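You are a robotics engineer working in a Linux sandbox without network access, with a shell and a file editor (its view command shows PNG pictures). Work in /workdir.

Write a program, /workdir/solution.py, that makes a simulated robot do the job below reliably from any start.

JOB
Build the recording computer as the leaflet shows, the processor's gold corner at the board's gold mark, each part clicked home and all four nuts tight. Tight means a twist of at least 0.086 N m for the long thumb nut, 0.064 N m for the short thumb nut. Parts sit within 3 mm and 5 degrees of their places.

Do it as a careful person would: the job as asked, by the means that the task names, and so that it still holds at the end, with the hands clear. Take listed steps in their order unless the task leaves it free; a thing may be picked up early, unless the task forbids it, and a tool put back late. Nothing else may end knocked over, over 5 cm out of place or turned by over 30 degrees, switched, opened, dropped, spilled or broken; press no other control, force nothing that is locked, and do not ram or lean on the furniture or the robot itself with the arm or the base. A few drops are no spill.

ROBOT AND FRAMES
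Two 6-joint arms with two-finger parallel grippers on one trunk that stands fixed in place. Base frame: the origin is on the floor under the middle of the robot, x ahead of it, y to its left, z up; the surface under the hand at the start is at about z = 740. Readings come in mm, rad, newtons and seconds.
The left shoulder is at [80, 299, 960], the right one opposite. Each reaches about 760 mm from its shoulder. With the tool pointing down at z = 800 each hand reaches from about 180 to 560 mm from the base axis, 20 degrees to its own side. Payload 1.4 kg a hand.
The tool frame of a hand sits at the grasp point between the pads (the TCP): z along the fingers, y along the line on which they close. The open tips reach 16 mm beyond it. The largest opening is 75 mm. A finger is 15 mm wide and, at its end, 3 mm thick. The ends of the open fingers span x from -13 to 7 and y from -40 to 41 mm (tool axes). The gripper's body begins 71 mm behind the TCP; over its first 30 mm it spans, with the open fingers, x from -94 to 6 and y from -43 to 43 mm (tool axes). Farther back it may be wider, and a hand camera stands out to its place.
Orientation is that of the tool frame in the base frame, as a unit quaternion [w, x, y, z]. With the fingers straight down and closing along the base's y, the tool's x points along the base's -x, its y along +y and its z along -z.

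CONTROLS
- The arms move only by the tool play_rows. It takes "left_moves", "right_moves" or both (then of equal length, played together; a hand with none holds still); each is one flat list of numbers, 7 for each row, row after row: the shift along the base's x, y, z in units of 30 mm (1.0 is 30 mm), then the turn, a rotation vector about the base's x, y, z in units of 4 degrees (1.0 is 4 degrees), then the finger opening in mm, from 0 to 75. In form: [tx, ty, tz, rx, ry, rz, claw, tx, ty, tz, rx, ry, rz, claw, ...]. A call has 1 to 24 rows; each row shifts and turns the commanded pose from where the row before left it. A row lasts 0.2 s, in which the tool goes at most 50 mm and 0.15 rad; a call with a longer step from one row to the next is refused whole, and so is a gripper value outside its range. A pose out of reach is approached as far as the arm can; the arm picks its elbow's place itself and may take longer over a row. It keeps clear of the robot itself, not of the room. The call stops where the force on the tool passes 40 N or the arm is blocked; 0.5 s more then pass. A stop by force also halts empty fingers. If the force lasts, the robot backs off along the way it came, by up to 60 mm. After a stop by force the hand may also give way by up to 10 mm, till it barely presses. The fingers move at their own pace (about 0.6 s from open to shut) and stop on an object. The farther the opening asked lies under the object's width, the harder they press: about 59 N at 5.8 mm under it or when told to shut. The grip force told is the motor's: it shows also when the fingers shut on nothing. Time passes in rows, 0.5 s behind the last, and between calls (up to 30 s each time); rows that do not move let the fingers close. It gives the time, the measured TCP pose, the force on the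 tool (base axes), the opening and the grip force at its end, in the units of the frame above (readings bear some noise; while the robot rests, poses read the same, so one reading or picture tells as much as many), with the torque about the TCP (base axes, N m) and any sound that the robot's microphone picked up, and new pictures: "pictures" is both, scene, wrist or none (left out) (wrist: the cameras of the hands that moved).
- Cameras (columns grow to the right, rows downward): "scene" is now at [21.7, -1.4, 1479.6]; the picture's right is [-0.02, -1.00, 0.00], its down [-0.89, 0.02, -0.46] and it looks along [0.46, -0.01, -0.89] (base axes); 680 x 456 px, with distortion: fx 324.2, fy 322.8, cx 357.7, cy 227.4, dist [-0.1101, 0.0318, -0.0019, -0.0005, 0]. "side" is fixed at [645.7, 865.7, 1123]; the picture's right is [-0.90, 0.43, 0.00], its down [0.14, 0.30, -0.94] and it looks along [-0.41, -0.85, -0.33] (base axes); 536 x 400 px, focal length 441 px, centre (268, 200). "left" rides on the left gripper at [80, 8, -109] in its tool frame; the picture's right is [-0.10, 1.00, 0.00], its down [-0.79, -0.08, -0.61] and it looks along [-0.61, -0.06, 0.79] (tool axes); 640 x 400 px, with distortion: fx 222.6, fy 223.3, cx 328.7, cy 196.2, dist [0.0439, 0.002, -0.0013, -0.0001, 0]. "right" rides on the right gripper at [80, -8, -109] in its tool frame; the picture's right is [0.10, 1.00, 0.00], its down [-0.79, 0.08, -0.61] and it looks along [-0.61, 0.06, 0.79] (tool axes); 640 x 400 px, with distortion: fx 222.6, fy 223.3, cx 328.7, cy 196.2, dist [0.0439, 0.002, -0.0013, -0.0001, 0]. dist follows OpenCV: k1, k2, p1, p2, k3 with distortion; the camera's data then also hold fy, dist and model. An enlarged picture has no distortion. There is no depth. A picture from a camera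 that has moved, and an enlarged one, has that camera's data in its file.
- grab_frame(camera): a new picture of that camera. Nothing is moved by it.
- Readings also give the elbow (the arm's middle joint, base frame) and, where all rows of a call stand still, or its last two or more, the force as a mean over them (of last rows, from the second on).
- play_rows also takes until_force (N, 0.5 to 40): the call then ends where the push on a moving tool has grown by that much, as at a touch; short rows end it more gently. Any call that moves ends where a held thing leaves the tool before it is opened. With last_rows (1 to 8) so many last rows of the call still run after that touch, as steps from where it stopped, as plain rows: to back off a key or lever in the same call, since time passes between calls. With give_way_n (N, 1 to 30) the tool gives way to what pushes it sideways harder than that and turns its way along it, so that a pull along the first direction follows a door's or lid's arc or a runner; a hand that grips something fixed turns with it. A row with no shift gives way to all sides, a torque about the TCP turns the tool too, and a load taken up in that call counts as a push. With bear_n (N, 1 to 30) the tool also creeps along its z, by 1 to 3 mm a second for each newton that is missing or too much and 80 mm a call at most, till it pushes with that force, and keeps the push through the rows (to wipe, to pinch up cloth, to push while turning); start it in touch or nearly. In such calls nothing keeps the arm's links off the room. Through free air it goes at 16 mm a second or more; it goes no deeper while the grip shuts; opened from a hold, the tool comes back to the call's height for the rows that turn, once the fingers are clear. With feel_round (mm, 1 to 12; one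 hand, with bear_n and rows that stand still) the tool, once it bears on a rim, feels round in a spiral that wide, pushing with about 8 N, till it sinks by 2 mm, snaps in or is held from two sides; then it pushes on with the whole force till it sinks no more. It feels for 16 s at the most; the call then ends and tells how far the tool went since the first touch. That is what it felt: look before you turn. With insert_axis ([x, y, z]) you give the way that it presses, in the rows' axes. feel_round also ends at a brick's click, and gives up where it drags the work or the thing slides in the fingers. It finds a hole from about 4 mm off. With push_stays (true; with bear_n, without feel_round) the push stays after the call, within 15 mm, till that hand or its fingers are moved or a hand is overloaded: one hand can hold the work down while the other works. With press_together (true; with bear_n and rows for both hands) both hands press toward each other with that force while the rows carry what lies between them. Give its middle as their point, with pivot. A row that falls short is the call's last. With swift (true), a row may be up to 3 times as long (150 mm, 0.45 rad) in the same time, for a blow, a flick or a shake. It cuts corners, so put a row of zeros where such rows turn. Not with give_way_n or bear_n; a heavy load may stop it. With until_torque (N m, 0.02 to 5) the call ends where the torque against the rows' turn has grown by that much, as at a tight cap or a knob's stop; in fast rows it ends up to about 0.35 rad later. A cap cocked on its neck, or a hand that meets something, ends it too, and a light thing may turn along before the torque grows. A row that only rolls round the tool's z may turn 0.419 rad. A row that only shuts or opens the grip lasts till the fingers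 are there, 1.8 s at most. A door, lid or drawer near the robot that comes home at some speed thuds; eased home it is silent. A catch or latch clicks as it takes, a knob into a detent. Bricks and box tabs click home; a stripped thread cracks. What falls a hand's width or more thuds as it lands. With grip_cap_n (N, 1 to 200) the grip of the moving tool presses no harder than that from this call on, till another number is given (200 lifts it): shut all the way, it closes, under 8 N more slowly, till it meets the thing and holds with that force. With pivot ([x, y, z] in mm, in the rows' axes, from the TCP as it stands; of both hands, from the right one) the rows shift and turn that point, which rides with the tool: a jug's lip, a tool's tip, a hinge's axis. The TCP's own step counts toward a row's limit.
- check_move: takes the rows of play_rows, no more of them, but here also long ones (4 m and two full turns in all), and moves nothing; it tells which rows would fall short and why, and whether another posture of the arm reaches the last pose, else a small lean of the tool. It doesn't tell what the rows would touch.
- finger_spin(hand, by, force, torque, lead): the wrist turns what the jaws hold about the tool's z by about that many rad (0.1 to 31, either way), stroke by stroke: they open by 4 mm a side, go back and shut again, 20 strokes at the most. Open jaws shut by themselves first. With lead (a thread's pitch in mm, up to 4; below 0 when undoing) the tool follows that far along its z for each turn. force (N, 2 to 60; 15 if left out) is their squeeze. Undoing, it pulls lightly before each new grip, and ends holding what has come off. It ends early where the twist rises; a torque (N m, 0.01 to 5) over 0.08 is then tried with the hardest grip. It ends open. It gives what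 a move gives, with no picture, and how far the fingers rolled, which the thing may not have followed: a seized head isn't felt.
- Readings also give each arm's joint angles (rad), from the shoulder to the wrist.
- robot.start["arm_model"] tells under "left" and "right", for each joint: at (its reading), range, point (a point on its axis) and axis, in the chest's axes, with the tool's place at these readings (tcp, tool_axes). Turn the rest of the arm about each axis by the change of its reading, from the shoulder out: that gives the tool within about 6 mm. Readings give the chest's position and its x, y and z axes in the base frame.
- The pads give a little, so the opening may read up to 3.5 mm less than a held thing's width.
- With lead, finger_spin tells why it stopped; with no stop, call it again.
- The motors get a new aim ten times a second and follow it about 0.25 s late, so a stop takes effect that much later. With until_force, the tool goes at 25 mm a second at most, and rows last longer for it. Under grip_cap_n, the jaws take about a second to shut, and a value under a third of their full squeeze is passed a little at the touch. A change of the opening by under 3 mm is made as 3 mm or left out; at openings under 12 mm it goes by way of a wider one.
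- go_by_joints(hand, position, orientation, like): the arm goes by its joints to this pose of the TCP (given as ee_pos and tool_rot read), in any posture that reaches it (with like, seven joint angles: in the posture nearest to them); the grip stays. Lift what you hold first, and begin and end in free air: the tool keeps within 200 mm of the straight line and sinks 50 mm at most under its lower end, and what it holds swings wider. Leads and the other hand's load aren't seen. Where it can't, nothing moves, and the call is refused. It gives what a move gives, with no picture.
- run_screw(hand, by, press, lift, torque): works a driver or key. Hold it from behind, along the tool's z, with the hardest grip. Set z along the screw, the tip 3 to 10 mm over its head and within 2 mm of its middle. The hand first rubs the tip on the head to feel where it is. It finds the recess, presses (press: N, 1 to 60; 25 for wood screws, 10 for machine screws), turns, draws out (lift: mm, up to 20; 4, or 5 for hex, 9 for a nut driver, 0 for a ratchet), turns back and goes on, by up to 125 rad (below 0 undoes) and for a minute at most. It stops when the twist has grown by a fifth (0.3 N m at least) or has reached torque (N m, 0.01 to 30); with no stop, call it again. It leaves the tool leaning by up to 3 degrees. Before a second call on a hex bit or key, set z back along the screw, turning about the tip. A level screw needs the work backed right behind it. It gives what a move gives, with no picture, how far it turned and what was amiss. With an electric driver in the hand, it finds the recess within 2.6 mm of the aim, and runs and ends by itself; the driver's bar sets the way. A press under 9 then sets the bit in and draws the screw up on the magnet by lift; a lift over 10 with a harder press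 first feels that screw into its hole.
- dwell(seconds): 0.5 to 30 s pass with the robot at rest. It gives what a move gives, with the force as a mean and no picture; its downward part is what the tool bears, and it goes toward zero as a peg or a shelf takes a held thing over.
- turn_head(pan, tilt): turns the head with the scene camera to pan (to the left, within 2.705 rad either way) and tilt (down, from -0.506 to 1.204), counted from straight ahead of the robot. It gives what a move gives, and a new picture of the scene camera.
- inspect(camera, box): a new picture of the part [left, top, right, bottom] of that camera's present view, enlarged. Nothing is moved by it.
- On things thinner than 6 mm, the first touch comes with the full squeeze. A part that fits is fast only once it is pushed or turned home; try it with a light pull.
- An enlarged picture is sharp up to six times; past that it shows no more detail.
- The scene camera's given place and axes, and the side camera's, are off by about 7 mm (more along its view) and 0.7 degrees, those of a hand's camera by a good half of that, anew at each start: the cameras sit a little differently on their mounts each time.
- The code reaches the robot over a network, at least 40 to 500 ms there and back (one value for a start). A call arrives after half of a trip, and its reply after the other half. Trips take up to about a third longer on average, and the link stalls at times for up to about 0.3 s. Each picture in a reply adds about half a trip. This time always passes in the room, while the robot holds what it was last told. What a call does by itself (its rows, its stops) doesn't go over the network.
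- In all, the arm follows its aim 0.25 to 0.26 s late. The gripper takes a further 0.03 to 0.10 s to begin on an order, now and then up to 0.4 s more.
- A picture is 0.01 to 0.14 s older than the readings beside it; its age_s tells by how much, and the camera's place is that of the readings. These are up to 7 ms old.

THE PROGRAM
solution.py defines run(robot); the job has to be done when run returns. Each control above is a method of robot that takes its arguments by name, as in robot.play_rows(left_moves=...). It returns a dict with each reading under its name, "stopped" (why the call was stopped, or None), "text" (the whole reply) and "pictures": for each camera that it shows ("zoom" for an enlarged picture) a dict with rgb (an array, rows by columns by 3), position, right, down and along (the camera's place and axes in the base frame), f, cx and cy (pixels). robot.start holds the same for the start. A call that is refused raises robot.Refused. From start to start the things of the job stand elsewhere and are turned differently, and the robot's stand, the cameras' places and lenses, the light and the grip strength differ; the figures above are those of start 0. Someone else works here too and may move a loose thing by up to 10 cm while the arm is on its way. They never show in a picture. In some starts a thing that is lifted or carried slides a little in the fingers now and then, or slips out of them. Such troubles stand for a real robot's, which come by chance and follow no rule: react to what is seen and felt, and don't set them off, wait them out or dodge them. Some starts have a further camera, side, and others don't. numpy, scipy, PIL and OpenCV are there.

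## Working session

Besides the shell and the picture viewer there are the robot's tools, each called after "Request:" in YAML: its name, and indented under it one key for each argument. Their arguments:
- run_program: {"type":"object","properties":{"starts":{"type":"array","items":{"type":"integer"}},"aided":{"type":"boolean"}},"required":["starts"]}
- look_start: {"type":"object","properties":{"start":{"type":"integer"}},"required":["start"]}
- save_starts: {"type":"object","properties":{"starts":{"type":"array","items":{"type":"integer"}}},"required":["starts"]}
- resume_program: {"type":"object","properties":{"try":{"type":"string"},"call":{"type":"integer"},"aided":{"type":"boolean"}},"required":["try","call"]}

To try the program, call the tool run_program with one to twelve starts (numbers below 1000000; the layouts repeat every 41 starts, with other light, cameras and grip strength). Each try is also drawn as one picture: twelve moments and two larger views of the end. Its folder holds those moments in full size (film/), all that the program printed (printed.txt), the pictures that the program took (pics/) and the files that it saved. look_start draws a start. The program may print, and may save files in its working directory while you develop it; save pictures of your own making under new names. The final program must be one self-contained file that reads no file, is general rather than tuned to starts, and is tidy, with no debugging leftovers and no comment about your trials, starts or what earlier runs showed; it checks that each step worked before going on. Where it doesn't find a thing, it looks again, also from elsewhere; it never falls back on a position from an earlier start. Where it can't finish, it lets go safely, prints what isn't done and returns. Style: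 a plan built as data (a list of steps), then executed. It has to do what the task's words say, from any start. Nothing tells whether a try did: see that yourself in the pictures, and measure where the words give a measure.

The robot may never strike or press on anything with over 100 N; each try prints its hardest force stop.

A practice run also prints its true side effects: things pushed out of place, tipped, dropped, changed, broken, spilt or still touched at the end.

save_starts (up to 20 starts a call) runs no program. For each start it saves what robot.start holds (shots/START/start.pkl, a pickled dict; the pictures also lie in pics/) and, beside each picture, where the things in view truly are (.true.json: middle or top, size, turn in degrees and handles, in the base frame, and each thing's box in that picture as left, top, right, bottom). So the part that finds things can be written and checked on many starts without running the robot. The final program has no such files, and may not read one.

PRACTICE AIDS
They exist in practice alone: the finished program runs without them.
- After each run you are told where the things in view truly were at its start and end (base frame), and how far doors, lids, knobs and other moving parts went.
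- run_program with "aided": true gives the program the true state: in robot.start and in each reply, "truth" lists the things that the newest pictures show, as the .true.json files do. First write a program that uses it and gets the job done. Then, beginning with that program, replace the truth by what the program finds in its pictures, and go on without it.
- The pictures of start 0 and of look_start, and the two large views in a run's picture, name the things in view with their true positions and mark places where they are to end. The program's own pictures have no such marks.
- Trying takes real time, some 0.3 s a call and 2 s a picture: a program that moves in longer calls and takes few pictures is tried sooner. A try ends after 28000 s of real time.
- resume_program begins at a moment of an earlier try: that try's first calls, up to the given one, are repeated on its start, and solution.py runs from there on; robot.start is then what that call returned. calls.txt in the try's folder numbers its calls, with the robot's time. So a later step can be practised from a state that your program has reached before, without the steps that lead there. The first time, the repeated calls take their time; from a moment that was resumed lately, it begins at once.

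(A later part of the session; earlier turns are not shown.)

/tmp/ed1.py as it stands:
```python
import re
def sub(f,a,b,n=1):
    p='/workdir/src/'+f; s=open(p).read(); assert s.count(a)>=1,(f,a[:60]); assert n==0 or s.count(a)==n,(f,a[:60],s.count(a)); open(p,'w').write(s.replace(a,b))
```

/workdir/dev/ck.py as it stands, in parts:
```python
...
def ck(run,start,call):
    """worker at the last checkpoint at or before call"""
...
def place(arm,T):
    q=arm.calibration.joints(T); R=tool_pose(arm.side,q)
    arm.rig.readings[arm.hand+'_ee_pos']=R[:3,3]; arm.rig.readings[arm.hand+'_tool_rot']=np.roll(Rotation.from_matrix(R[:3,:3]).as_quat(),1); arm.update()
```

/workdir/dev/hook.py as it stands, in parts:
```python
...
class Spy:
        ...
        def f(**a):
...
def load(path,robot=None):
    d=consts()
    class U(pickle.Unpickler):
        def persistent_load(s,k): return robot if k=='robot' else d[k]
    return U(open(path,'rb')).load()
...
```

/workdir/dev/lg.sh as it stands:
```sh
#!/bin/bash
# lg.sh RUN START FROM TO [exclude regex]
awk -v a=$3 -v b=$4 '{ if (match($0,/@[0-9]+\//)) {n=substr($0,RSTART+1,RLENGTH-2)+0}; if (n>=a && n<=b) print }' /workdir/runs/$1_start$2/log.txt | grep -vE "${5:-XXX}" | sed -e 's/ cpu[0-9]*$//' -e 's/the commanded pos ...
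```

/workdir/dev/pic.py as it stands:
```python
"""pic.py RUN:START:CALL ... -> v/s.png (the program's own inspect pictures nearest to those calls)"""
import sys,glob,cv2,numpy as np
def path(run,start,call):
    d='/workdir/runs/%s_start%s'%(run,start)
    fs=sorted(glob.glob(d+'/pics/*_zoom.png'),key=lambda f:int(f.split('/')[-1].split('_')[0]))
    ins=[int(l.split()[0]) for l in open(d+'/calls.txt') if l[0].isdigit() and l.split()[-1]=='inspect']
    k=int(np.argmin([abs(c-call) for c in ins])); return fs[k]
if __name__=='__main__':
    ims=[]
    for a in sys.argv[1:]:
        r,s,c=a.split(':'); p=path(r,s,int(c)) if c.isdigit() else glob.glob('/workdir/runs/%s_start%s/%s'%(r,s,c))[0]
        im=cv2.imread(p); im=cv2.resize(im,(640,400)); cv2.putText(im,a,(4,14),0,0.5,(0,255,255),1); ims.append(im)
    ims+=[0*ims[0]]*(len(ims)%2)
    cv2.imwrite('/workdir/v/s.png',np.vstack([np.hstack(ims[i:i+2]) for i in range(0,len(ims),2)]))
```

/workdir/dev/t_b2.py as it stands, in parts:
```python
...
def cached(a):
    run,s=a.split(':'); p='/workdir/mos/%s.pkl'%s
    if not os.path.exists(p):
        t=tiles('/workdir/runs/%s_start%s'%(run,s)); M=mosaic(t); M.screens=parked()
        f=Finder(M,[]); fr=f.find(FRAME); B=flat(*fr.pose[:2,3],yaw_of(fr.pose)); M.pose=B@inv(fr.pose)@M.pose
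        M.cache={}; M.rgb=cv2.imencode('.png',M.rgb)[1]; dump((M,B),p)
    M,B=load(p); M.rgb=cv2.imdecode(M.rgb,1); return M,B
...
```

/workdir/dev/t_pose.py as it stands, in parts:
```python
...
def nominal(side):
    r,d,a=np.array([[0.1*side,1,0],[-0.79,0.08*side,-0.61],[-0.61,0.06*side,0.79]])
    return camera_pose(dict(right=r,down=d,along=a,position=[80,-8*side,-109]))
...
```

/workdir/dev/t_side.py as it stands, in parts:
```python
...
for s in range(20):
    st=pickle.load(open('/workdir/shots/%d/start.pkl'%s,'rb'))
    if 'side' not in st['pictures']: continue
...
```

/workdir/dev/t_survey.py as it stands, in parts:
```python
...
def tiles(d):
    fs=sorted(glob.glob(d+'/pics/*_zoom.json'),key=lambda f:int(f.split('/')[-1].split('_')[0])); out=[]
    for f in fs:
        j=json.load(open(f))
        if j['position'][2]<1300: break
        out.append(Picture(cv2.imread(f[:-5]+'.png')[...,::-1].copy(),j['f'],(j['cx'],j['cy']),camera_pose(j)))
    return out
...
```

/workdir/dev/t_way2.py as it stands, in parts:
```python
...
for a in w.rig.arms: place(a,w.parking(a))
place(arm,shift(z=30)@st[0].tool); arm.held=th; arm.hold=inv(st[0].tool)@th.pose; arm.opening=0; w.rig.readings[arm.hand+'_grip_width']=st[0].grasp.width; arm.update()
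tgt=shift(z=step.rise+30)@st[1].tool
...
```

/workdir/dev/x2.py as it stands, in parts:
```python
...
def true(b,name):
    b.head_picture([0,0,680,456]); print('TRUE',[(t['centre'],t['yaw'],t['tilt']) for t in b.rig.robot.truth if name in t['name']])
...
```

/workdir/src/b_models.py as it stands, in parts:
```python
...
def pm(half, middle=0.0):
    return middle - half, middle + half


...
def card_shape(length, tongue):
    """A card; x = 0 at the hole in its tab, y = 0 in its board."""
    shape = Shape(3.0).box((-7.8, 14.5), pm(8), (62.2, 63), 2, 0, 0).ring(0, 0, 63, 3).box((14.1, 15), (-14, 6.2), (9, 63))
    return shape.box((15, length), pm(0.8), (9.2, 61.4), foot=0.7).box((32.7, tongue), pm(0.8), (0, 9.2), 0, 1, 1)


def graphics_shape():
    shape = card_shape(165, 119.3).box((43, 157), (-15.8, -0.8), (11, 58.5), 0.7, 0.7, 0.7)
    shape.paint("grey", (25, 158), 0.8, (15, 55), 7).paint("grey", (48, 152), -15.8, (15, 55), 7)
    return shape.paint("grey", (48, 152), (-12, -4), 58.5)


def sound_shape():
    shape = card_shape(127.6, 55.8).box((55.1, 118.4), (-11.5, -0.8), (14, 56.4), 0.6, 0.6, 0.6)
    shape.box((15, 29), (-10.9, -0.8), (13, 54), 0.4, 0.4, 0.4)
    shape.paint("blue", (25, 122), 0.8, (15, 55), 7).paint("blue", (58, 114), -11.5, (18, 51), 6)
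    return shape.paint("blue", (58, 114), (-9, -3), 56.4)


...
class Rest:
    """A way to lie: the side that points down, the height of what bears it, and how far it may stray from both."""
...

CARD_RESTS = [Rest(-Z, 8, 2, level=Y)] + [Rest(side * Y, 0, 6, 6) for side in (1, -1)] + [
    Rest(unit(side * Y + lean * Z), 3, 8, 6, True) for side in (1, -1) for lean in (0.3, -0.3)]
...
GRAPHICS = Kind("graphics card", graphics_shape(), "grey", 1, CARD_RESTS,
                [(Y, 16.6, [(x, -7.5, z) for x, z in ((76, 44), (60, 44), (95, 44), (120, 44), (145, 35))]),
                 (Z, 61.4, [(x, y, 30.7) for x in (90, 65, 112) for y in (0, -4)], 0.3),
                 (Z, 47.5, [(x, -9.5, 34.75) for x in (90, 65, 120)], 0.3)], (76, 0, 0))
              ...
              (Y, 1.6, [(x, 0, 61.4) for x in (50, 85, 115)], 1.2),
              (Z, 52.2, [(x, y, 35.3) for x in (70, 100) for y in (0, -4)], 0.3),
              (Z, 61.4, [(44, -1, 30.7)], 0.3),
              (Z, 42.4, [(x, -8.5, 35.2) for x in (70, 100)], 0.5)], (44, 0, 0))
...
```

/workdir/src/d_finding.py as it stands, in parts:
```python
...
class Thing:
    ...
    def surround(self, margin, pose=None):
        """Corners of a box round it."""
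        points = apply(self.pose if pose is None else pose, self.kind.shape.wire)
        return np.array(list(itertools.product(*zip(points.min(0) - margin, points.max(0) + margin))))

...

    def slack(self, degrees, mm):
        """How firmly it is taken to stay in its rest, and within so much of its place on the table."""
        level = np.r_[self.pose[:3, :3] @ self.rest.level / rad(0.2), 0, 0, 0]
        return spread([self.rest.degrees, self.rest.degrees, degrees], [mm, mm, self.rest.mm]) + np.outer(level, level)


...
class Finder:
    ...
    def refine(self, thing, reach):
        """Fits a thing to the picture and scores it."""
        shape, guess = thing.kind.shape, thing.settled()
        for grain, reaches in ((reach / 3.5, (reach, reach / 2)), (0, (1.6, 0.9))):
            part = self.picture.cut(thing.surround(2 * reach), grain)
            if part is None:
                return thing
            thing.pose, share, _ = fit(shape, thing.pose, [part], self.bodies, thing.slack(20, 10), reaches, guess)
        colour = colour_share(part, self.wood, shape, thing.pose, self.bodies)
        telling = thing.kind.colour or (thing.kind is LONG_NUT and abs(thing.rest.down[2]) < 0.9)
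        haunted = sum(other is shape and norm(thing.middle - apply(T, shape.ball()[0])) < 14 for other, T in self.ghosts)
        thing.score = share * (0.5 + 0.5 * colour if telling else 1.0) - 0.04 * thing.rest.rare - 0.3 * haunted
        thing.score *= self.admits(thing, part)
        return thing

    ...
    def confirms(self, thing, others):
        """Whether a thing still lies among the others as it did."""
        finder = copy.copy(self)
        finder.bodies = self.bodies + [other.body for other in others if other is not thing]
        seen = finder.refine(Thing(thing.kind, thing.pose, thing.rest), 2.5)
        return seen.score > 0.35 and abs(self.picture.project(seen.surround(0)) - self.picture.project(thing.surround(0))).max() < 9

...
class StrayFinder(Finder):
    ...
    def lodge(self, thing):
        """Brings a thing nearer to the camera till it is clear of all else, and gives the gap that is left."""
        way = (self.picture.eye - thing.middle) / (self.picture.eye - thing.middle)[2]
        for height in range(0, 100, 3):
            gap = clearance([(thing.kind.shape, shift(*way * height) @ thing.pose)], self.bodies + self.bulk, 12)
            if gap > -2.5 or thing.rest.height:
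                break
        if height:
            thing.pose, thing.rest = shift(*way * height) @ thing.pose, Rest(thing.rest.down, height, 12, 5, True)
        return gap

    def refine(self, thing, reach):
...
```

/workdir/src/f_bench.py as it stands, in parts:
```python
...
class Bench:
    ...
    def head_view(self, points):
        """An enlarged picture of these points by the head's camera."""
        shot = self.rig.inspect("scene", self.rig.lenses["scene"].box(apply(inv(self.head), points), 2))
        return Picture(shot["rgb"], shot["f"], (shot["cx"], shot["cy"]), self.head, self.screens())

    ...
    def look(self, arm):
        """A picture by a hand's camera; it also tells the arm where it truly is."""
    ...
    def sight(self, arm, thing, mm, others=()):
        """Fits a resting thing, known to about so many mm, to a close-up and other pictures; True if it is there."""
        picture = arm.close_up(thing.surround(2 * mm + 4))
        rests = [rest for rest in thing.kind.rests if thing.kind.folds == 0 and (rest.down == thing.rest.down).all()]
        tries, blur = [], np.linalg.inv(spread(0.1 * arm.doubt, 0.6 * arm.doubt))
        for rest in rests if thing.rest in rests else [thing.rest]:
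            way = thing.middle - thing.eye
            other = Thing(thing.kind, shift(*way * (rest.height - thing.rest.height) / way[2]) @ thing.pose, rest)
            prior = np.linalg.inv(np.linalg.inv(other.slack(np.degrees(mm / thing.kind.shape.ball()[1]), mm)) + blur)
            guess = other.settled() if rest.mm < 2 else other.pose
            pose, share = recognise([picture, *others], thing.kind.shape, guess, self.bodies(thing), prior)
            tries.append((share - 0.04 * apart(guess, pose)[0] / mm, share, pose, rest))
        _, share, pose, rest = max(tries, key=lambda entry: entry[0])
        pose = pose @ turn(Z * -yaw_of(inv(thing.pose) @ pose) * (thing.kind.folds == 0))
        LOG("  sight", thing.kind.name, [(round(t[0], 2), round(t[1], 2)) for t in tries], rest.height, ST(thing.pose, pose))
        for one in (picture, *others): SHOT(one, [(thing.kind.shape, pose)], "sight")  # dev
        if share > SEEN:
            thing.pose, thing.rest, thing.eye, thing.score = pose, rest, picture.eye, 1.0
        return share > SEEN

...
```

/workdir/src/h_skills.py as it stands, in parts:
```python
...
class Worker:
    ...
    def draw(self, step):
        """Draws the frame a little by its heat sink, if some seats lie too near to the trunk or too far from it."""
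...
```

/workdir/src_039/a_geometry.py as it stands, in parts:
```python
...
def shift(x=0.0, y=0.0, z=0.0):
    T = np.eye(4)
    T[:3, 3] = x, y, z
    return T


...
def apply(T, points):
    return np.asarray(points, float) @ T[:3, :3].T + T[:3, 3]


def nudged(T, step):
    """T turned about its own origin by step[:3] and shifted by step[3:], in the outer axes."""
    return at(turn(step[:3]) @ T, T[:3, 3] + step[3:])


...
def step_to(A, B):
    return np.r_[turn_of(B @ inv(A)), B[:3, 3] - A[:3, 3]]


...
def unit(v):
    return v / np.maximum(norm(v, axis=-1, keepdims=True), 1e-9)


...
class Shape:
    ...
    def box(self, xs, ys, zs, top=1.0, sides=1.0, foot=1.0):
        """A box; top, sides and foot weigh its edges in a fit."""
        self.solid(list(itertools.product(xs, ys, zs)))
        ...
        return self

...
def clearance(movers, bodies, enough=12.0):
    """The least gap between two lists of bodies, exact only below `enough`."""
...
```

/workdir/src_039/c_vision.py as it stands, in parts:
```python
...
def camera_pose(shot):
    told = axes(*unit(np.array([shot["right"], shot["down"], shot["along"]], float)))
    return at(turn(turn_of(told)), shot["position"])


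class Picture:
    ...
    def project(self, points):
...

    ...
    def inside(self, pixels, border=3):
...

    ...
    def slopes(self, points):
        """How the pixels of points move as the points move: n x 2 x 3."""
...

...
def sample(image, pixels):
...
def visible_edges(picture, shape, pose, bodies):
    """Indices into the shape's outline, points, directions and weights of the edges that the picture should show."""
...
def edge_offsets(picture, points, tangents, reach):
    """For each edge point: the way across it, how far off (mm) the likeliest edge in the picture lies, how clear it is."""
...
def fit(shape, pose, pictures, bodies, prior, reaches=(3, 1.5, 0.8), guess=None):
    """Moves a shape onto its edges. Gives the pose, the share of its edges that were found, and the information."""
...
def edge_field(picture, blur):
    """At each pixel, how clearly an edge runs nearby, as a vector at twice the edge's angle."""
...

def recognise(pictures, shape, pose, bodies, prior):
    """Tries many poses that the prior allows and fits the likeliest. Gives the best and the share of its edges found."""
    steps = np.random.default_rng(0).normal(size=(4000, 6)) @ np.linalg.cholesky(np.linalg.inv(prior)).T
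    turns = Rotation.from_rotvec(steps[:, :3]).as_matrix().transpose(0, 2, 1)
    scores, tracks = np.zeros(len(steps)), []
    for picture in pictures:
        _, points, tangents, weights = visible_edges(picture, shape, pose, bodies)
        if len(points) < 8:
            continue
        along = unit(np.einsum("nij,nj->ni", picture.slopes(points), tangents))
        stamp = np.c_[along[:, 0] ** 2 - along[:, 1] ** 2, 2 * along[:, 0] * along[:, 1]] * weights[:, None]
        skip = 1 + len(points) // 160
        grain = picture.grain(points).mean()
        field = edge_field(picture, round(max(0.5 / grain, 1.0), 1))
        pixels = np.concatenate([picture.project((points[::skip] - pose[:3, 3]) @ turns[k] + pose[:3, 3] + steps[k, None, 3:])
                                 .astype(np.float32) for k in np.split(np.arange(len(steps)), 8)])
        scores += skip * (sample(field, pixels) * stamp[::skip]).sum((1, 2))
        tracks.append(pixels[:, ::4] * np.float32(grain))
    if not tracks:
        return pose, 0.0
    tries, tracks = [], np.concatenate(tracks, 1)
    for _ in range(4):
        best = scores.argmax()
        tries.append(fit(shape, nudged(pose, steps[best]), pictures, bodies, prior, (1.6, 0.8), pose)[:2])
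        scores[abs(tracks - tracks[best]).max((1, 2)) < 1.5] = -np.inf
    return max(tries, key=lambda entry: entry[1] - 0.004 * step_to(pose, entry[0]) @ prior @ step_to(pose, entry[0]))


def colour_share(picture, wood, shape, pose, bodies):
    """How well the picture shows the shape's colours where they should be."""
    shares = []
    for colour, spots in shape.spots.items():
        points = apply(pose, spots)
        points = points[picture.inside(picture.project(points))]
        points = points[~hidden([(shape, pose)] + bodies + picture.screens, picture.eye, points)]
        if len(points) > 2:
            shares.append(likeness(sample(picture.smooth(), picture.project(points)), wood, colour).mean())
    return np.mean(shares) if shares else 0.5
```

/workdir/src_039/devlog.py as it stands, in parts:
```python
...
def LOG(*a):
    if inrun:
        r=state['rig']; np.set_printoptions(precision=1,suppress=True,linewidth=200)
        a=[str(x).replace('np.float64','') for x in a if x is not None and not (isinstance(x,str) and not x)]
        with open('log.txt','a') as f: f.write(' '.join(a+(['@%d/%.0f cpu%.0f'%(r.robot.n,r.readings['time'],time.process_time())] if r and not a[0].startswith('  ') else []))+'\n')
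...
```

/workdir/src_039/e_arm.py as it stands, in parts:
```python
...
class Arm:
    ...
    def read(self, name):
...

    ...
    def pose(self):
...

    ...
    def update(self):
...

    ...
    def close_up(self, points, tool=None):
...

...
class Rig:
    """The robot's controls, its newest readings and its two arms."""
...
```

View /workdir/v/s.png

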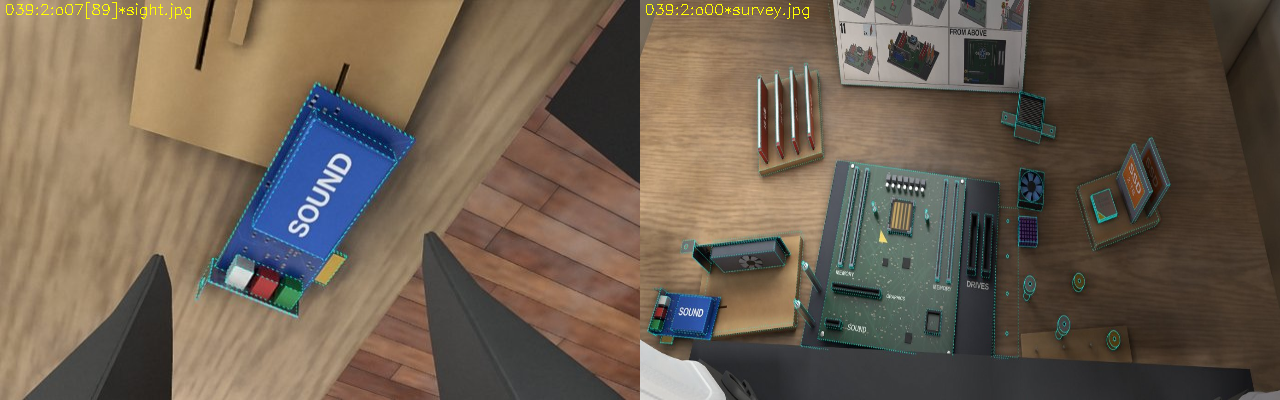

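```bash
cd /workdir/dev; WHY=start NW=8 python t_r.py 039 26 1165; W=150 ./lg.sh 039 27 663 693 "look|views|frame " | head -40; ls ../runs/039_start27/o06[6-9]*;
```

```text
===== click in drive 1 @1165/2042 cpu385
[ 625.92 -378.4   795.  ] least 1 NONE inf None 20 28 110s
   r 30 yaw -2 room 0.47 top 0.16 gap 12.0 f-card rack trunk 30 [ 0.  0. 80.] c0.2 t0.0 b0.0
   r 45 yaw -2 room 0.81 top 0.66 gap 12.0 f-card rack trunk 30 [ 0.  0. 80.] c0.4 t0.0 b0.0
   r 60 yaw -2 room 0.98 top 0.92 gap 12.0 f-card rack trunk 30 [ 0.  0. 80.] c0.8 t0.0 b0.0
   r 75 yaw -2 room 0.53 top 0.72 gap 12.0 f-card rack trunk 30 [ 0.  0. 80.] c1.2 t0.0 b0.0
   r 30 yaw -2 room 0.45 top 0.11 gap 12.0 f-card rack trunk 30 [ 0.  0. 90.] c0.2 t0.0 b0.0
   r 45 yaw -2 room 0.80 top 0.64 gap 12.0 f-card rack trunk 30 [ 0.  0. 90.] c0.4 t0.0 b0.0
   r 60 yaw -2 room 0.98 top 0.91 gap 12.0 f-card rack trunk 30 [ 0.  0. 90.] c0.8 t0.0 b0.0
   r 75 yaw -2 room 0.56 top 0.75 gap 12.0 f-card rack trunk 30 [ 0.  0. 90.] c1.2 t0.0 b0.0
20
[ 625.92 -378.4   795.  ] least -2 NONE inf None 20 30 105s
===== click in the graphics card @663/1109
route 5.3 ['l4', 'la76', 'ra74', 'r15'] @663/1109
 travel right 32 [ 215. -560. 1000.] tilt 9 @664/1109
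 travel left 17 [416.9 443.4 797.2] tilt 4 @666/1122
 sight graphics card [((0.5), (0.53))] 0 [-1.2 0.4 0.1|-2.0 -1.3 2.6]
 sight graphics card [((0.49), (0.53))] 0 [0.5 0.0 -0.2|1.3 0.6 -0.6]
 approach 24 75.0 [ 0.5 -0.3 0.5] [0.0 0.2 -0.3|0.4 -0.5 0.5]
 grip left 59.4 61.4 F [4. 1.4 1. ] [-0.3 -0.1 -0.1|0.5 -1.9 -0.8] @679/1136
 hold 0.24 0.57 [-0.0 -0.2 0.0|-1.0 0.1 -0.5] [0.1 -13.2 -0.2|5.7 -0.3 22.7] SLIP
 travel left 33 [ 474.6 12.9 1059.1] tilt 65 @681/1137
 travel right 37 [ 411. -55.3 1019.1] tilt 74 @683/1146
 sight held 0.27 [1.5 3.1 -0.5|-2.4 1.8 3.2]
TROUBLE Trouble the graphics card is not to be made out in the other hand @686/1155
route 3.6 ['l63', 'la65', 'ra74', 'r15'] @686/1155
 travel right 37 [ 215. -560. 1000.] tilt 9 @686/1155
 travel left 1 [ 474.6 12.9 1059.1] tilt 65 @688/1166
 travel right 35 [ 422. -58.2 1038.7] tilt 74 @689/1167
 sight held 0.27 [0.9 2.2 0.1|-12.9 4.9 12.6]
TROUBLE Trouble the graphics card is not to be made out in the other hand @692/1176
route 4.7 ['l65', 'la65', 'ra59', 'r0'] @692/1176
 travel right 35 [ 215. -560. 1000.] tilt 9 @692/1176
../runs/039_start27/o0662_0measure.jpg
../runs/039_start27/o0662_1measure.jpg
../runs/039_start27/o0669_2sight.jpg
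../runs/039_start27/o0669_3sight.jpg
../runs/039_start27/o0672_4sight.jpg
../runs/039_start27/o0672_5sight.jpg
../runs/039_start27/o0681_6hold.jpg
../runs/039_start27/o0686_7air.jpg
../runs/039_start27/o0692_8air.jpg
../runs/039_start27/o0698_9air.jpg
```

```bash
cd /workdir/dev; python pic.py 039:27:o0672_4sight.jpg 039:27:o0672_5sight.jpg 039:27:o0681_6hold.jpg 039:27:o0686_7air.jpg; grep -a -E "^(1|670|675|679|680|681|685|686) " ../runs/039_start27/truth.txt | grep -a -o "^[0-9]* \|graphics card [^;]*" | paste -s
```

```text
1 	graphics card [376.0, 439.0, 760.0] y-17.0 t90	670 	graphics card [376.0, 439.0, 760.0] y-17.0 t90	675 	graphics card [376.0, 439.0, 760.0] y-17.0 t90	679 	graphics card [379.0, 443.0, 760.0] y-16.0 t90	680 	graphics card [381.0, 444.0, 786.0] y-16.0 t90	681 	graphics card [381.0, 444.0, 786.0] y-16.0 t90	685 	graphics card [442.0, 2.0, 1023.0] y7.0 t59	686 	graphics card [442.0, 2.0, 1023.0] y7.0 t59
```

View /workdir/v/s.png

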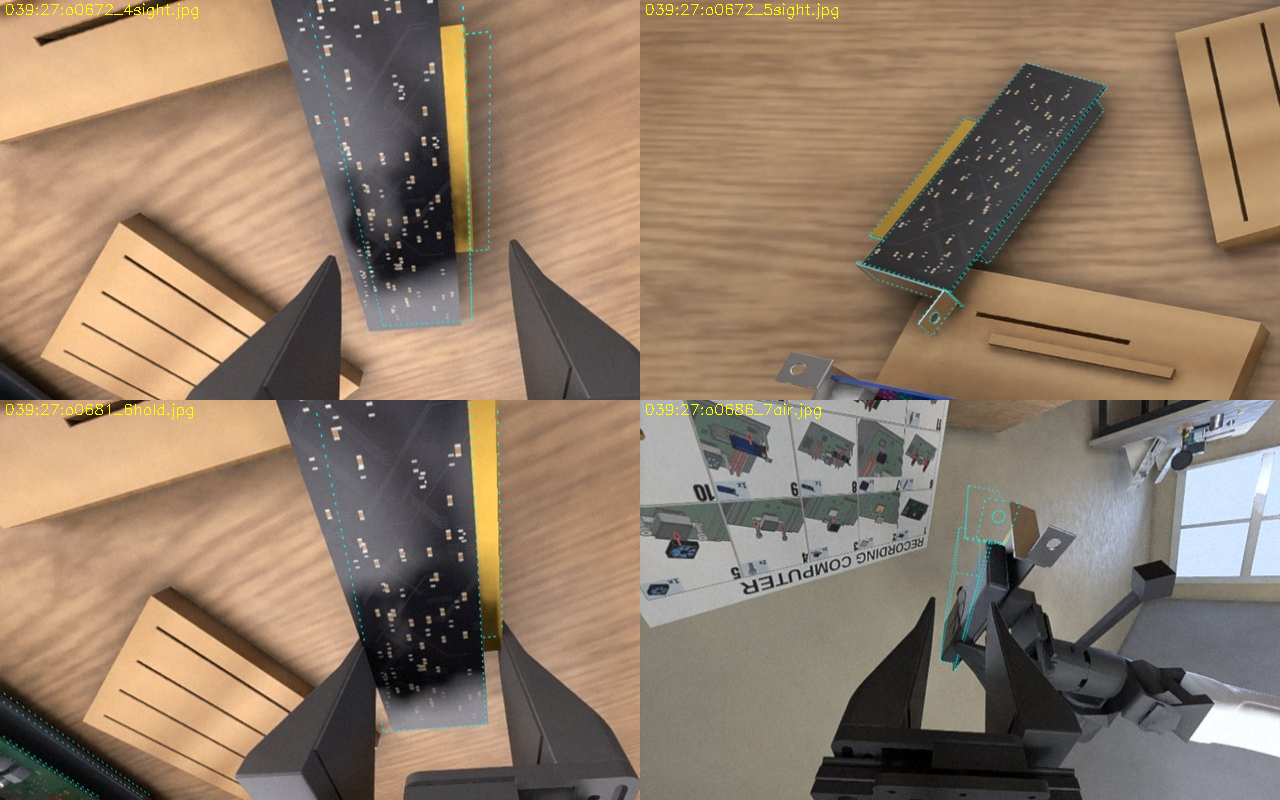

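```bash
cd /workdir/dev; cat > replay.py <<'E'
"""offline replay of the pictures of a run"""
from ck import *
import json,glob
from t_plan import desc,tilt
class Tape:
    def __init__(s,run,start):
        s.d='/workdir/runs/%s_start%s'%(run,start)
        fs=sorted(glob.glob(s.d+'/pics/*_zoom.json'),key=lambda f:int(f.split('/')[-1].split('_')[0]))
        ins=[int(l.split()[0]) for l in open(s.d+'/calls.txt') if l[0].isdigit() and l.split()[-1]=='inspect']
        s.f=dict(zip(ins,fs)); s.widths={}
        for l in open(s.d+'/plays.txt'): v=l.split(); s.widths[int(v[0]),v[2]]=float(v[-1][1:])
        class F: pass
        F.start=pickle.load(open('/workdir/shots/%d/start.pkl'%int(start),'rb')); s.nominal=[a.mount for a in Rig(F).arms]
    def shot(s,n):
        j=json.load(open(s.f[n])); j['rgb']=cv2.imread(s.f[n][:-5]+'.png')[...,::-1].copy(); return j
    def hand(s,n): 
        j=json.load(open(s.f[n])); return j['position'][2]<1400
    def put(s,arm,n):
        """arm as it stood for picture n; the next inspects give pictures n, n+1, ..."""
        R=camera_pose(s.shot(n))@inv(s.nominal[arm is arm.rig.arms[1]]); r=arm.rig.readings
        r[arm.hand+'_ee_pos']=R[:3,3]; r[arm.hand+'_tool_rot']=np.roll(Rotation.from_matrix(R[:3,:3]).as_quat(),1)
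        r[arm.hand+'_grip_width']=s.widths[max(k for k in s.widths if k[0]<n and k[1]==arm.hand[0])]; arm.update(); s.cue(arm.rig,n)
    def cue(s,rig,n):
        todo=[k for k in sorted(s.f) if k>=n]
        def inspect(camera,box):
            k=next(k for k in todo if s.hand(k)==(camera!='scene')); todo.remove(k); return s.shot(k)
        rig.inspect=inspect
import f_bench,h_skills,d_finding
def say(*a): print(*[str(x).replace('np.float64','') for x in a])
shown=[]
for m in (f_bench,h_skills,d_finding): m.LOG=say; m.SHOT=lambda p,b,n: shown.append(cv2.resize(draw(p,b),(640,400)))
def sheet(k=4):
    ims=shown[-k:]; ims+=[0*ims[0]]*(len(ims)%2); cv2.imwrite('/workdir/v/s.png',np.vstack([np.hstack(ims[i:i+2]) for i in range(0,len(ims),2)])[...,::-1])
E
grep -E "^66[3-9] |^67[0-3] " ../runs/039_start27/calls.txt | cut -c1-80
cat > x.py <<'E'
from replay import *
w,step=ck('039',27,663); T=Tape('039',27); b=w.bench; arm=w.rig.arms[0]; print(arm.hand)
t=[t for t in b.things if t.kind is GRAPHICS][0]; print(t.middle,t.rest,t.score, np.degrees(np.arcsin(t.pose[2,:3])))
T.cue(w.rig,664); afar=[b.head_view(t.surround(12))]; afar[0].screens=[]
T.put(arm,668); b.look(arm); t0=time.time(); b.sight(arm,t,5,afar); print(time.time()-t0,t.middle, np.degrees(np.arcsin(t.pose[2,:3]))); sheet()
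E
python x.py
```

```text
663 1109.1 s dwell
664 1113.9 s inspect
665 1119.6 s play_rows
666 1121.8 s play_rows
667 1125.9 s play_rows
668 1126.0 s inspect
669 1126.3 s inspect
670 1127.8 s play_rows
671 1127.9 s inspect
672 1128.1 s inspect
673 1129.4 s play_rows
===== click in the graphics card @663/1109 cpu254
left
[383.07 452.8  747.31] Rest(down=array([-0., -1., -0.]), height=0, degrees=6, mm=6, rare=False, level=(0, 0, 0)) 0.5782223666279495 [-3.81 86.19 -0.05]
  look left 2.1 6  87 True [-0.1 -0.1 -0.0|0.2 -1.1 0.3]
  sight graphics card [((0.5), (0.53))] 0 [-0.7 0.6 -0.1|-1.0 -1.0 2.5]
0.4073526859283447 [381.87 451.58 749.75] [-4.16 85.77  0.76]
```

```bash
cd /workdir/dev; python - <<'E'
import json,glob
for s in range(31):
    T={}
    for f in glob.glob('/workdir/shots/%d/pics/*.true.json'%s):
        for e in json.load(open(f))['things']:
            if 'card' in e['name'] and e['tilt']>5: T[e['name'][:3]]=(e['centre'][2],e['tilt'])
    if T: print(s,T,end='; ')
E
echo; cd ..; cat > /tmp/e5.py <<'E'
exec(open('/tmp/ed1.py').read())
s=open('/workdir/src/c_vision.py').read()
a=s.index('def recognise('); b=s.index('def colour_share(')
new='''def recognise(pictures, shape, pose, bodies, prior):
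    """Tries many poses that the prior allows and fits the likeliest. Gives the best and the share of its edges found."""
    rng, root, stamps = np.random.default_rng(0), np.linalg.cholesky(np.linalg.inv(prior)), []
    for picture in pictures:
        _, points, tangents, weights = visible_edges(picture, shape, pose, bodies)
        if len(points) >= 8:
            along, skip = unit(np.einsum("nij,nj->ni", picture.slopes(points), tangents)), 1 + len(points) // 160
            stamp = np.c_[along[:, 0] ** 2 - along[:, 1] ** 2, 2 * along[:, 0] * along[:, 1]] * weights[:, None]
            stamps.append((picture, points[::skip] - pose[:3, 3], skip * stamp[::skip], float(picture.grain(points).mean())))
    if not stamps:
        return pose, 0.0

    def likeliest(steps, blur, count):
        """The steps that bring the edges best onto those of the pictures, no two of them alike."""
        turns, scores, tracks, best = Rotation.from_rotvec(steps[:, :3]).as_matrix().transpose(0, 2, 1), 0, [], []
        for picture, points, stamp, grain in stamps:
            pixels = np.concatenate([picture.project(points @ turns[k] + pose[:3, 3] + steps[k, None, 3:]).astype(np.float32)
                                     for k in np.array_split(np.arange(len(steps)), 6)])
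            scores = scores + (sample(edge_field(picture, round(max(blur / grain, 1.0), 1)), pixels) * stamp).sum((1, 2))
            tracks.append(pixels[:, ::4] * np.float32(grain))
        tracks = np.concatenate(tracks, 1)
        for _ in range(count):
            best.append(scores.argmax())
            scores[abs(tracks - tracks[best[-1]]).max((1, 2)) < 1.5] = -np.inf
        return steps[best]

    steps = rng.normal(size=(3000, 6)) @ root.T
    for scale, blur, count in ((0.4, 1.0, 30), (0.15, 0.6, 12)):
        steps = likeliest(steps, blur, count)
        steps = np.vstack([steps, np.repeat(steps, 1500 // count, 0) + scale * rng.normal(size=(1500, 6)) @ root.T])
    tries = [fit(shape, nudged(pose, step), pictures, bodies, prior, (1.6, 0.8), pose)[:2] for step in likeliest(steps, 0.5, 5)]
    return max(tries, key=lambda entry: entry[1] - 0.004 * step_to(pose, entry[0]) @ prior @ step_to(pose, entry[0]))


'''
open('/workdir/src/c_vision.py','w').write(s[:a]+new+s[b:])
E
python /tmp/e5.py; cd dev; python x.py
```

```text
1 {'gra': (752.0, 90)}; 2 {'sou': (757.0, 89)}; 4 {'gra': (752.0, 90)}; 5 {'gra': (752.0, 90), 'sou': (757.0, 90)}; 6 {'gra': (752.0, 90)}; 7 {'sou': (753.0, 72)}; 9 {'sou': (748.0, 90)}; 10 {'gra': (752.0, 90)}; 12 {'sou': (756.0, 91)}; 14 {'gra': (752.0, 90), 'sou': (760.0, 90)}; 15 {'gra': (758.0, 89)}; 17 {'sou': (756.0, 107)}; 19 {'sou': (748.0, 90)}; 21 {'sou': (748.0, 90)}; 22 {'gra': (752.0, 90), 'sou': (756.0, 84)}; 23 {'sou': (748.0, 90)}; 25 {'sou': (757.0, 87)}; 26 {'gra': (752.0, 90)}; 27 {'gra': (760.0, 90)}; 30 {'sou': (748.0, 90)}; 
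===== click in the graphics card @663/1109 cpu254
left
[383.07 452.8  747.31] Rest(down=array([-0., -1., -0.]), height=0, degrees=6, mm=6, rare=False, level=(0, 0, 0)) 0.5782223666279495 [-3.81 86.19 -0.05]
  look left 2.1 6  87 True [-0.1 -0.1 -0.0|0.2 -1.1 0.3]
  sight graphics card [((0.46), (0.55))] 0 [-0.2 0.8 0.7|-4.9 -5.2 8.6]
0.8310408592224121 [378.63 448.36 755.15] [-4.53 85.45  0.41]
```

```bash
cd /workdir; cat > /tmp/e6.py <<'E'
exec(open('/tmp/ed1.py').read())
sub('d_finding.py','''    def slack(self, degrees, mm):''','''    def raised(self, height):
        """Its pose, brought higher along the line on which it was seen."""
        way = self.eye - self.middle
        return shift(*way * height / way[2]) @ self.pose

    def unearthed(self):
        """Its pose, raised if need be till none of it is under the table."""
        return self.raised(max(TABLE - self.surround(0)[0, 2], 0))

    def slack(self, degrees, mm):''')
sub('d_finding.py','''        way = (self.picture.eye - thing.middle) / (self.picture.eye - thing.middle)[2]
        for height in range(0, 100, 3):
            gap = clearance([(thing.kind.shape, shift(*way * height) @ thing.pose)], self.bodies + self.bulk, 12)''','''        for height in range(0, 100, 3):
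            gap = clearance([(thing.kind.shape, thing.raised(height))], self.bodies + self.bulk, 12)''')
sub('d_finding.py','''thing.pose, thing.rest = shift(*way * height) @ thing.pose, Rest''','''thing.pose, thing.rest = thing.raised(height), Rest''')
sub('d_finding.py','''        colour = colour_share(part''','''        thing.pose = thing.unearthed() if thing.rest.mm > 2 and thing.kind is not FRAME else thing.pose
        colour = colour_share(part''')
sub('d_finding.py','''finder.refine(Thing(thing.kind, thing.pose, thing.rest), 2.5)''','''finder.refine(replace(thing, eye=self.picture.eye), 2.5)''')
sub('f_bench.py','''            way = thing.middle - thing.eye
            other = Thing(thing.kind, shift(*way * (rest.height - thing.rest.height) / way[2]) @ thing.pose, rest)''','''            other = replace(thing, pose=thing.raised(rest.height - thing.rest.height), rest=rest)''')
sub('f_bench.py','''if rest.mm < 2 else other.pose''','''if rest.mm < 2 else other.unearthed()''')
E
python /tmp/e6.py; cd dev; cat >> x.py <<'E'
b.sight(arm,t,1.5,afar);print(t.middle, np.degrees(np.arcsin(t.pose[2,:3]))); sheet()
E
sed -i 's/^b.sight(arm,t,1.5/T.put(arm,671); b.look(arm); b.sight(arm,t,1.5/' x.py; python x.py
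```

```text
===== click in the graphics card @663/1109 cpu254
left
[383.07 452.8  747.31] Rest(down=array([-0., -1., -0.]), height=0, degrees=6, mm=6, rare=False, level=(0, 0, 0)) 0.5782223666279495 [-3.81 86.19 -0.05]
  look left 2.1 6  87 True [-0.1 -0.1 -0.0|0.2 -1.1 0.3]
  sight graphics card [((0.6), (0.63))] 0 [-1.2 1.6 0.8|-6.8 -7.7 12.7]
0.9457788467407227 [376.69 445.81 759.21] [-5.05 84.72  1.56]
  look left 0.7 5  68 True [-0.0 0.0 0.0|-0.4 0.3 -0.2]
  sight graphics card [((0.63), (0.64))] 0 [-0.0 0.0 0.0|-0.2 -0.2 0.3]
[376.54 445.61 759.51] [-5.09 84.67  1.59]
```

View /workdir/v/s.png

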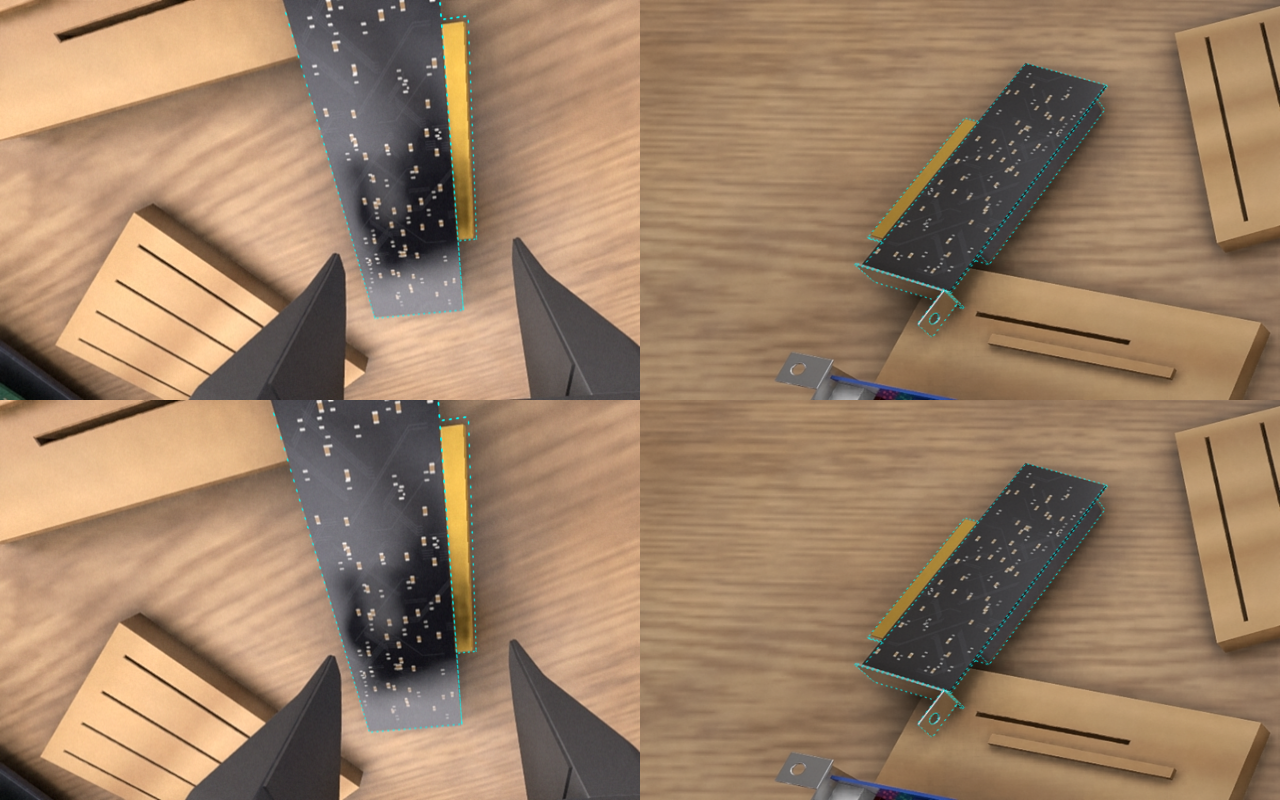

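```bash
cd /workdir/dev; grep -a -h " grip .* \(61.4\|52.2\|47.5\|42.4\|16.6\|12.3\) F" ../runs/03[059]_start*/log.txt | awk '{print $4,$3}' | sort | tr '\n' ';'; cat >> x.py <<'E'
import b_models as B
pic=None
T.put(arm,671); b.look(arm); pic=arm.close_up(t.surround(5))
for p in (pic,afar[0]):
  for name,pts,tan,d in (('bottom',[(x,.8,0) for x in range(40,115,3)],X,Z),('top',[(x,.8,61.4) for x in range(40,160,3)],X,Z),('pcbbot',[(x,.8,9.2) for x in range(125,160,2)],X,Z),('t1',[(119.3,.8,z) for z in range(2,9)],Z,X),('t0',[(32.7,.8,z) for z in range(2,9)],Z,X),('end',[(165,.8,z) for z in range(12,60,3)],Z,X)):
    P=apply(t.pose,np.array(pts,float)); ok=p.inside(p.project(P))
    if ok.sum()>2:
        ways,off,cl=edge_offsets(p,P[ok],np.tile(t.pose[:3,:3]@tan,(ok.sum(),1)),2.5); print(name,np.median(off/(ways@(t.pose[:3,:3]@d))).round(2),end=' ')
  print()
E
python x.py | tail -2
```

```text
12.3 12.5;12.3 12.6;12.3 12.6;12.3 12.7;12.3 12.7;12.3 12.7;12.3 12.7;12.3 12.8;12.3 12.8;12.3 12.8;12.3 12.8;16.6 17.3;16.6 17.3;16.6 17.3;16.6 17.4;16.6 17.4;16.6 17.4;16.6 17.4;16.6 17.4;16.6 17.4;16.6 17.4;16.6 17.4;16.6 17.5;16.6 17.5;16.6 17.5;16.6 17.5;16.6 17.5;16.6 17.5;16.6 17.5;16.6 17.5;16.6 17.6;16.6 17.6;16.6 17.6;16.6 17.6;16.6 17.6;16.6 17.6;16.6 17.6;42.4 42.1;42.4 42.1;42.4 42.4;42.4 42.4;42.4 42.4;42.4 42.4;42.4 45.9;42.4 46.0;42.4 50.7;42.4 50.7;42.4 50.9;42.4 50.9;42.4 50.9;52.2 51.0;52.2 51.0;52.2 51.5;61.4 58.8;61.4 59.4;61.4 59.5;61.4 59.5;61.4 59.7;61.4 59.7;61.4 59.8;bottom 1.17 top -0.16 pcbbot 0.4 t1 -0.42 t0 1.61 end 0.21 
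bottom 0.02 top -0.23 pcbbot -0.6 t1 -0.75 t0 1.37 end -0.1 
```

```bash
cd /workdir; cat > /tmp/e7.py <<'E'
exec(open('/tmp/ed1.py').read())
sub('b_models.py','''shape.box((15, length), pm(0.8), (9.2, 61.4), foot=0.7).box((32.7, tongue), pm(0.8), (0, 9.2), 0, 1, 1)''','''shape.box((15, length), pm(0.8), (9.4, 61.2), foot=0.7).box((33.9, tongue), pm(0.8), (1.1, 9.4), 0, 1, 1)''')
sub('b_models.py','card_shape(165, 119.3)','card_shape(165, 118.7)')
sub('b_models.py','card_shape(127.6, 55.8)','card_shape(127.6, 55)')
sub('b_models.py','CARD_RESTS = [Rest(-Z, 8, 2, level=Y)]','CARD_RESTS = [Rest(-Z, 9.1, 2, level=Y)]')
sub('b_models.py','(Z, 61.4, [(x, y, 30.7) for','(Z, 60.1, [(x, y, 31.1) for')
sub('b_models.py','(Z, 61.4, [(44, -1, 30.7)], 0.3)','(Z, 60.1, [(44, -1, 31.1)], 0.3)')
sub('b_models.py','(Z, 52.2, [(x, y, 35.3)','(Z, 51.8, [(x, y, 35.3)')
E
python /tmp/e7.py; cd dev;  W=150 ./lg.sh 039 22 1027 1090 "look|views|frame |travel|brink" | head -24; W=150 ./lg.sh 039 23 777 880 "look|views|frame |travel|brink" | head -30
```

```text
===== click in the sound card @1027/1670
route 4.5 ['l25', 'la49', 'ra45', 'r15'] @1027/1670
 sight sound card [((0.53), (0.56))] 0 [-1.5 -1.3 -0.8|-0.4 -3.4 2.8]
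 sight sound card [((0.48), (0.6))] 0 [-0.1 -1.0 0.1|-1.3 -2.2 3.6]
 approach 19 56.4 [0.4 1.6 1.6] [-0.1 -0.3 0.1|-0.5 -0.1 1.0]
 grip left 50.7 42.4 F [-1.1 -0.6 -0.6] [0.1 0.0 -0.2|1.1 -0.2 -0.1] @1042/1700
TROUBLE Astray the sound card was not caught @1044/1702
 stray sound card [(0.56), (0.28), (0.35), (0.31), (0.55), (0.18)] ((0.57), array([295.2, 491.7, 754.7]), array([-0.1, 1. , -0. ]), (-0.97638149117460
survey [('sound card', (0.57)), ('card rack', (0.59))] missing [] @1072/1709
route 4.9 ['l10', 'la45', 'ra45', 'r15'] @1072/1709
 sight sound card [((0.59), (0.61))] -0.9763814911746067 [-0.7 0.9 0.5|-1.9 -0.9 1.0]
 sight sound card [((0.6), (0.61))] -0.9763814911746067 [1.0 -0.2 0.1|0.2 0.5 0.0]
 approach 17 56.4 [-0.8 0.1 1.7] [-0.5 -0.5 -0.2|1.1 0.1 0.1]
 grip left 50.7 42.4 F [ 0.6 0.5 -0.3] [0.2 -0.2 0.4|-0.4 0.6 -0.7] @1083/1755
TROUBLE Astray the sound card was not caught @1085/1758
===== click in the sound card @777/1568
route 7.0 ['l19', 'la36', 'ra79', 'r30'] @777/1568
 sight sound card [((0.72), (0.74))] 0 [-0.5 -1.4 -1.1|-1.8 -0.4 -0.9]
 sight sound card [((0.58), (0.71))] 0 [-2.9 1.7 0.4|0.0 -0.0 4.9]
 approach 20 56.4 [-0.7 -1.2 1.6] [0.1 0.3 -0.2|0.5 0.6 0.2]
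 grip left 42.4 42.4 F [-3.3 1.6 2.6] [-0.0 0.3 0.2|-0.2 -0.4 1.6] @793/1604
 hold 0.67 0.68 [0.1 -0.6 -0.1|-0.6 -0.1 -0.4] [0.1 -2.3 -0.1|-1.1 -0.1 -0.0]
 sight held 0.67 [0.6 3.3 -0.3|-2.5 3.7 -3.0]
 sight held 0.69 [0.2 -0.0 -0.5|-0.5 -1.4 0.3]
 approach 30 15.6 [-0.6 0.4 1.4] [0.1 0.1 -0.1|-0.5 -0.4 0.7]
 grip right 0.4 1.6 F [ 0. -0.4 -0.5] [-0.3 -0.2 0.2|-0.8 -0.4 0.1] @812/1643
TROUBLE Astray the sound card was not caught @814/1646
survey [('long nut', (0.59)), ('pin board', (0.29))] missing [] @845/1667
route 8.4 ['l8', 'l16', 'r45', 'ra69', 'la66', 'l30'] @845/1667
 hold 0.68 0.66 [0.2 -0.6 -0.3|-0.8 -0.6 -0.3] [0.2 -2.3 -0.4|-1.3 -0.6 0.1]
 sight sound card [((0.62), (0.64))] 0 [0.0 3.5 -0.2|-0.7 1.8 -1.3]
TROUBLE Trouble the sound card needs another grasp @862/1737
route 7.3 ['l42', 'la72', 'ra34', 'r15'] @862/1737
 sight sound card [((0.62), (0.63))] 0 [-1.4 -1.2 -0.3|1.2 0.7 -0.2]
 sight sound card [((0.62), (0.66))] 0 [-0.6 1.1 -0.5|-0.8 -0.6 1.1]
 approach 22 56.4 [-1. 0.1 1.5] [0.2 0.3 -0.4|0.0 0.4 0.7]
 grip left 50.9 42.4 F [1.2 0.5 0.8] [0.3 0.1 -0.4|0.2 0.5 0.7] @877/1782
TROUBLE Astray the sound card was not caught @879/1786
```

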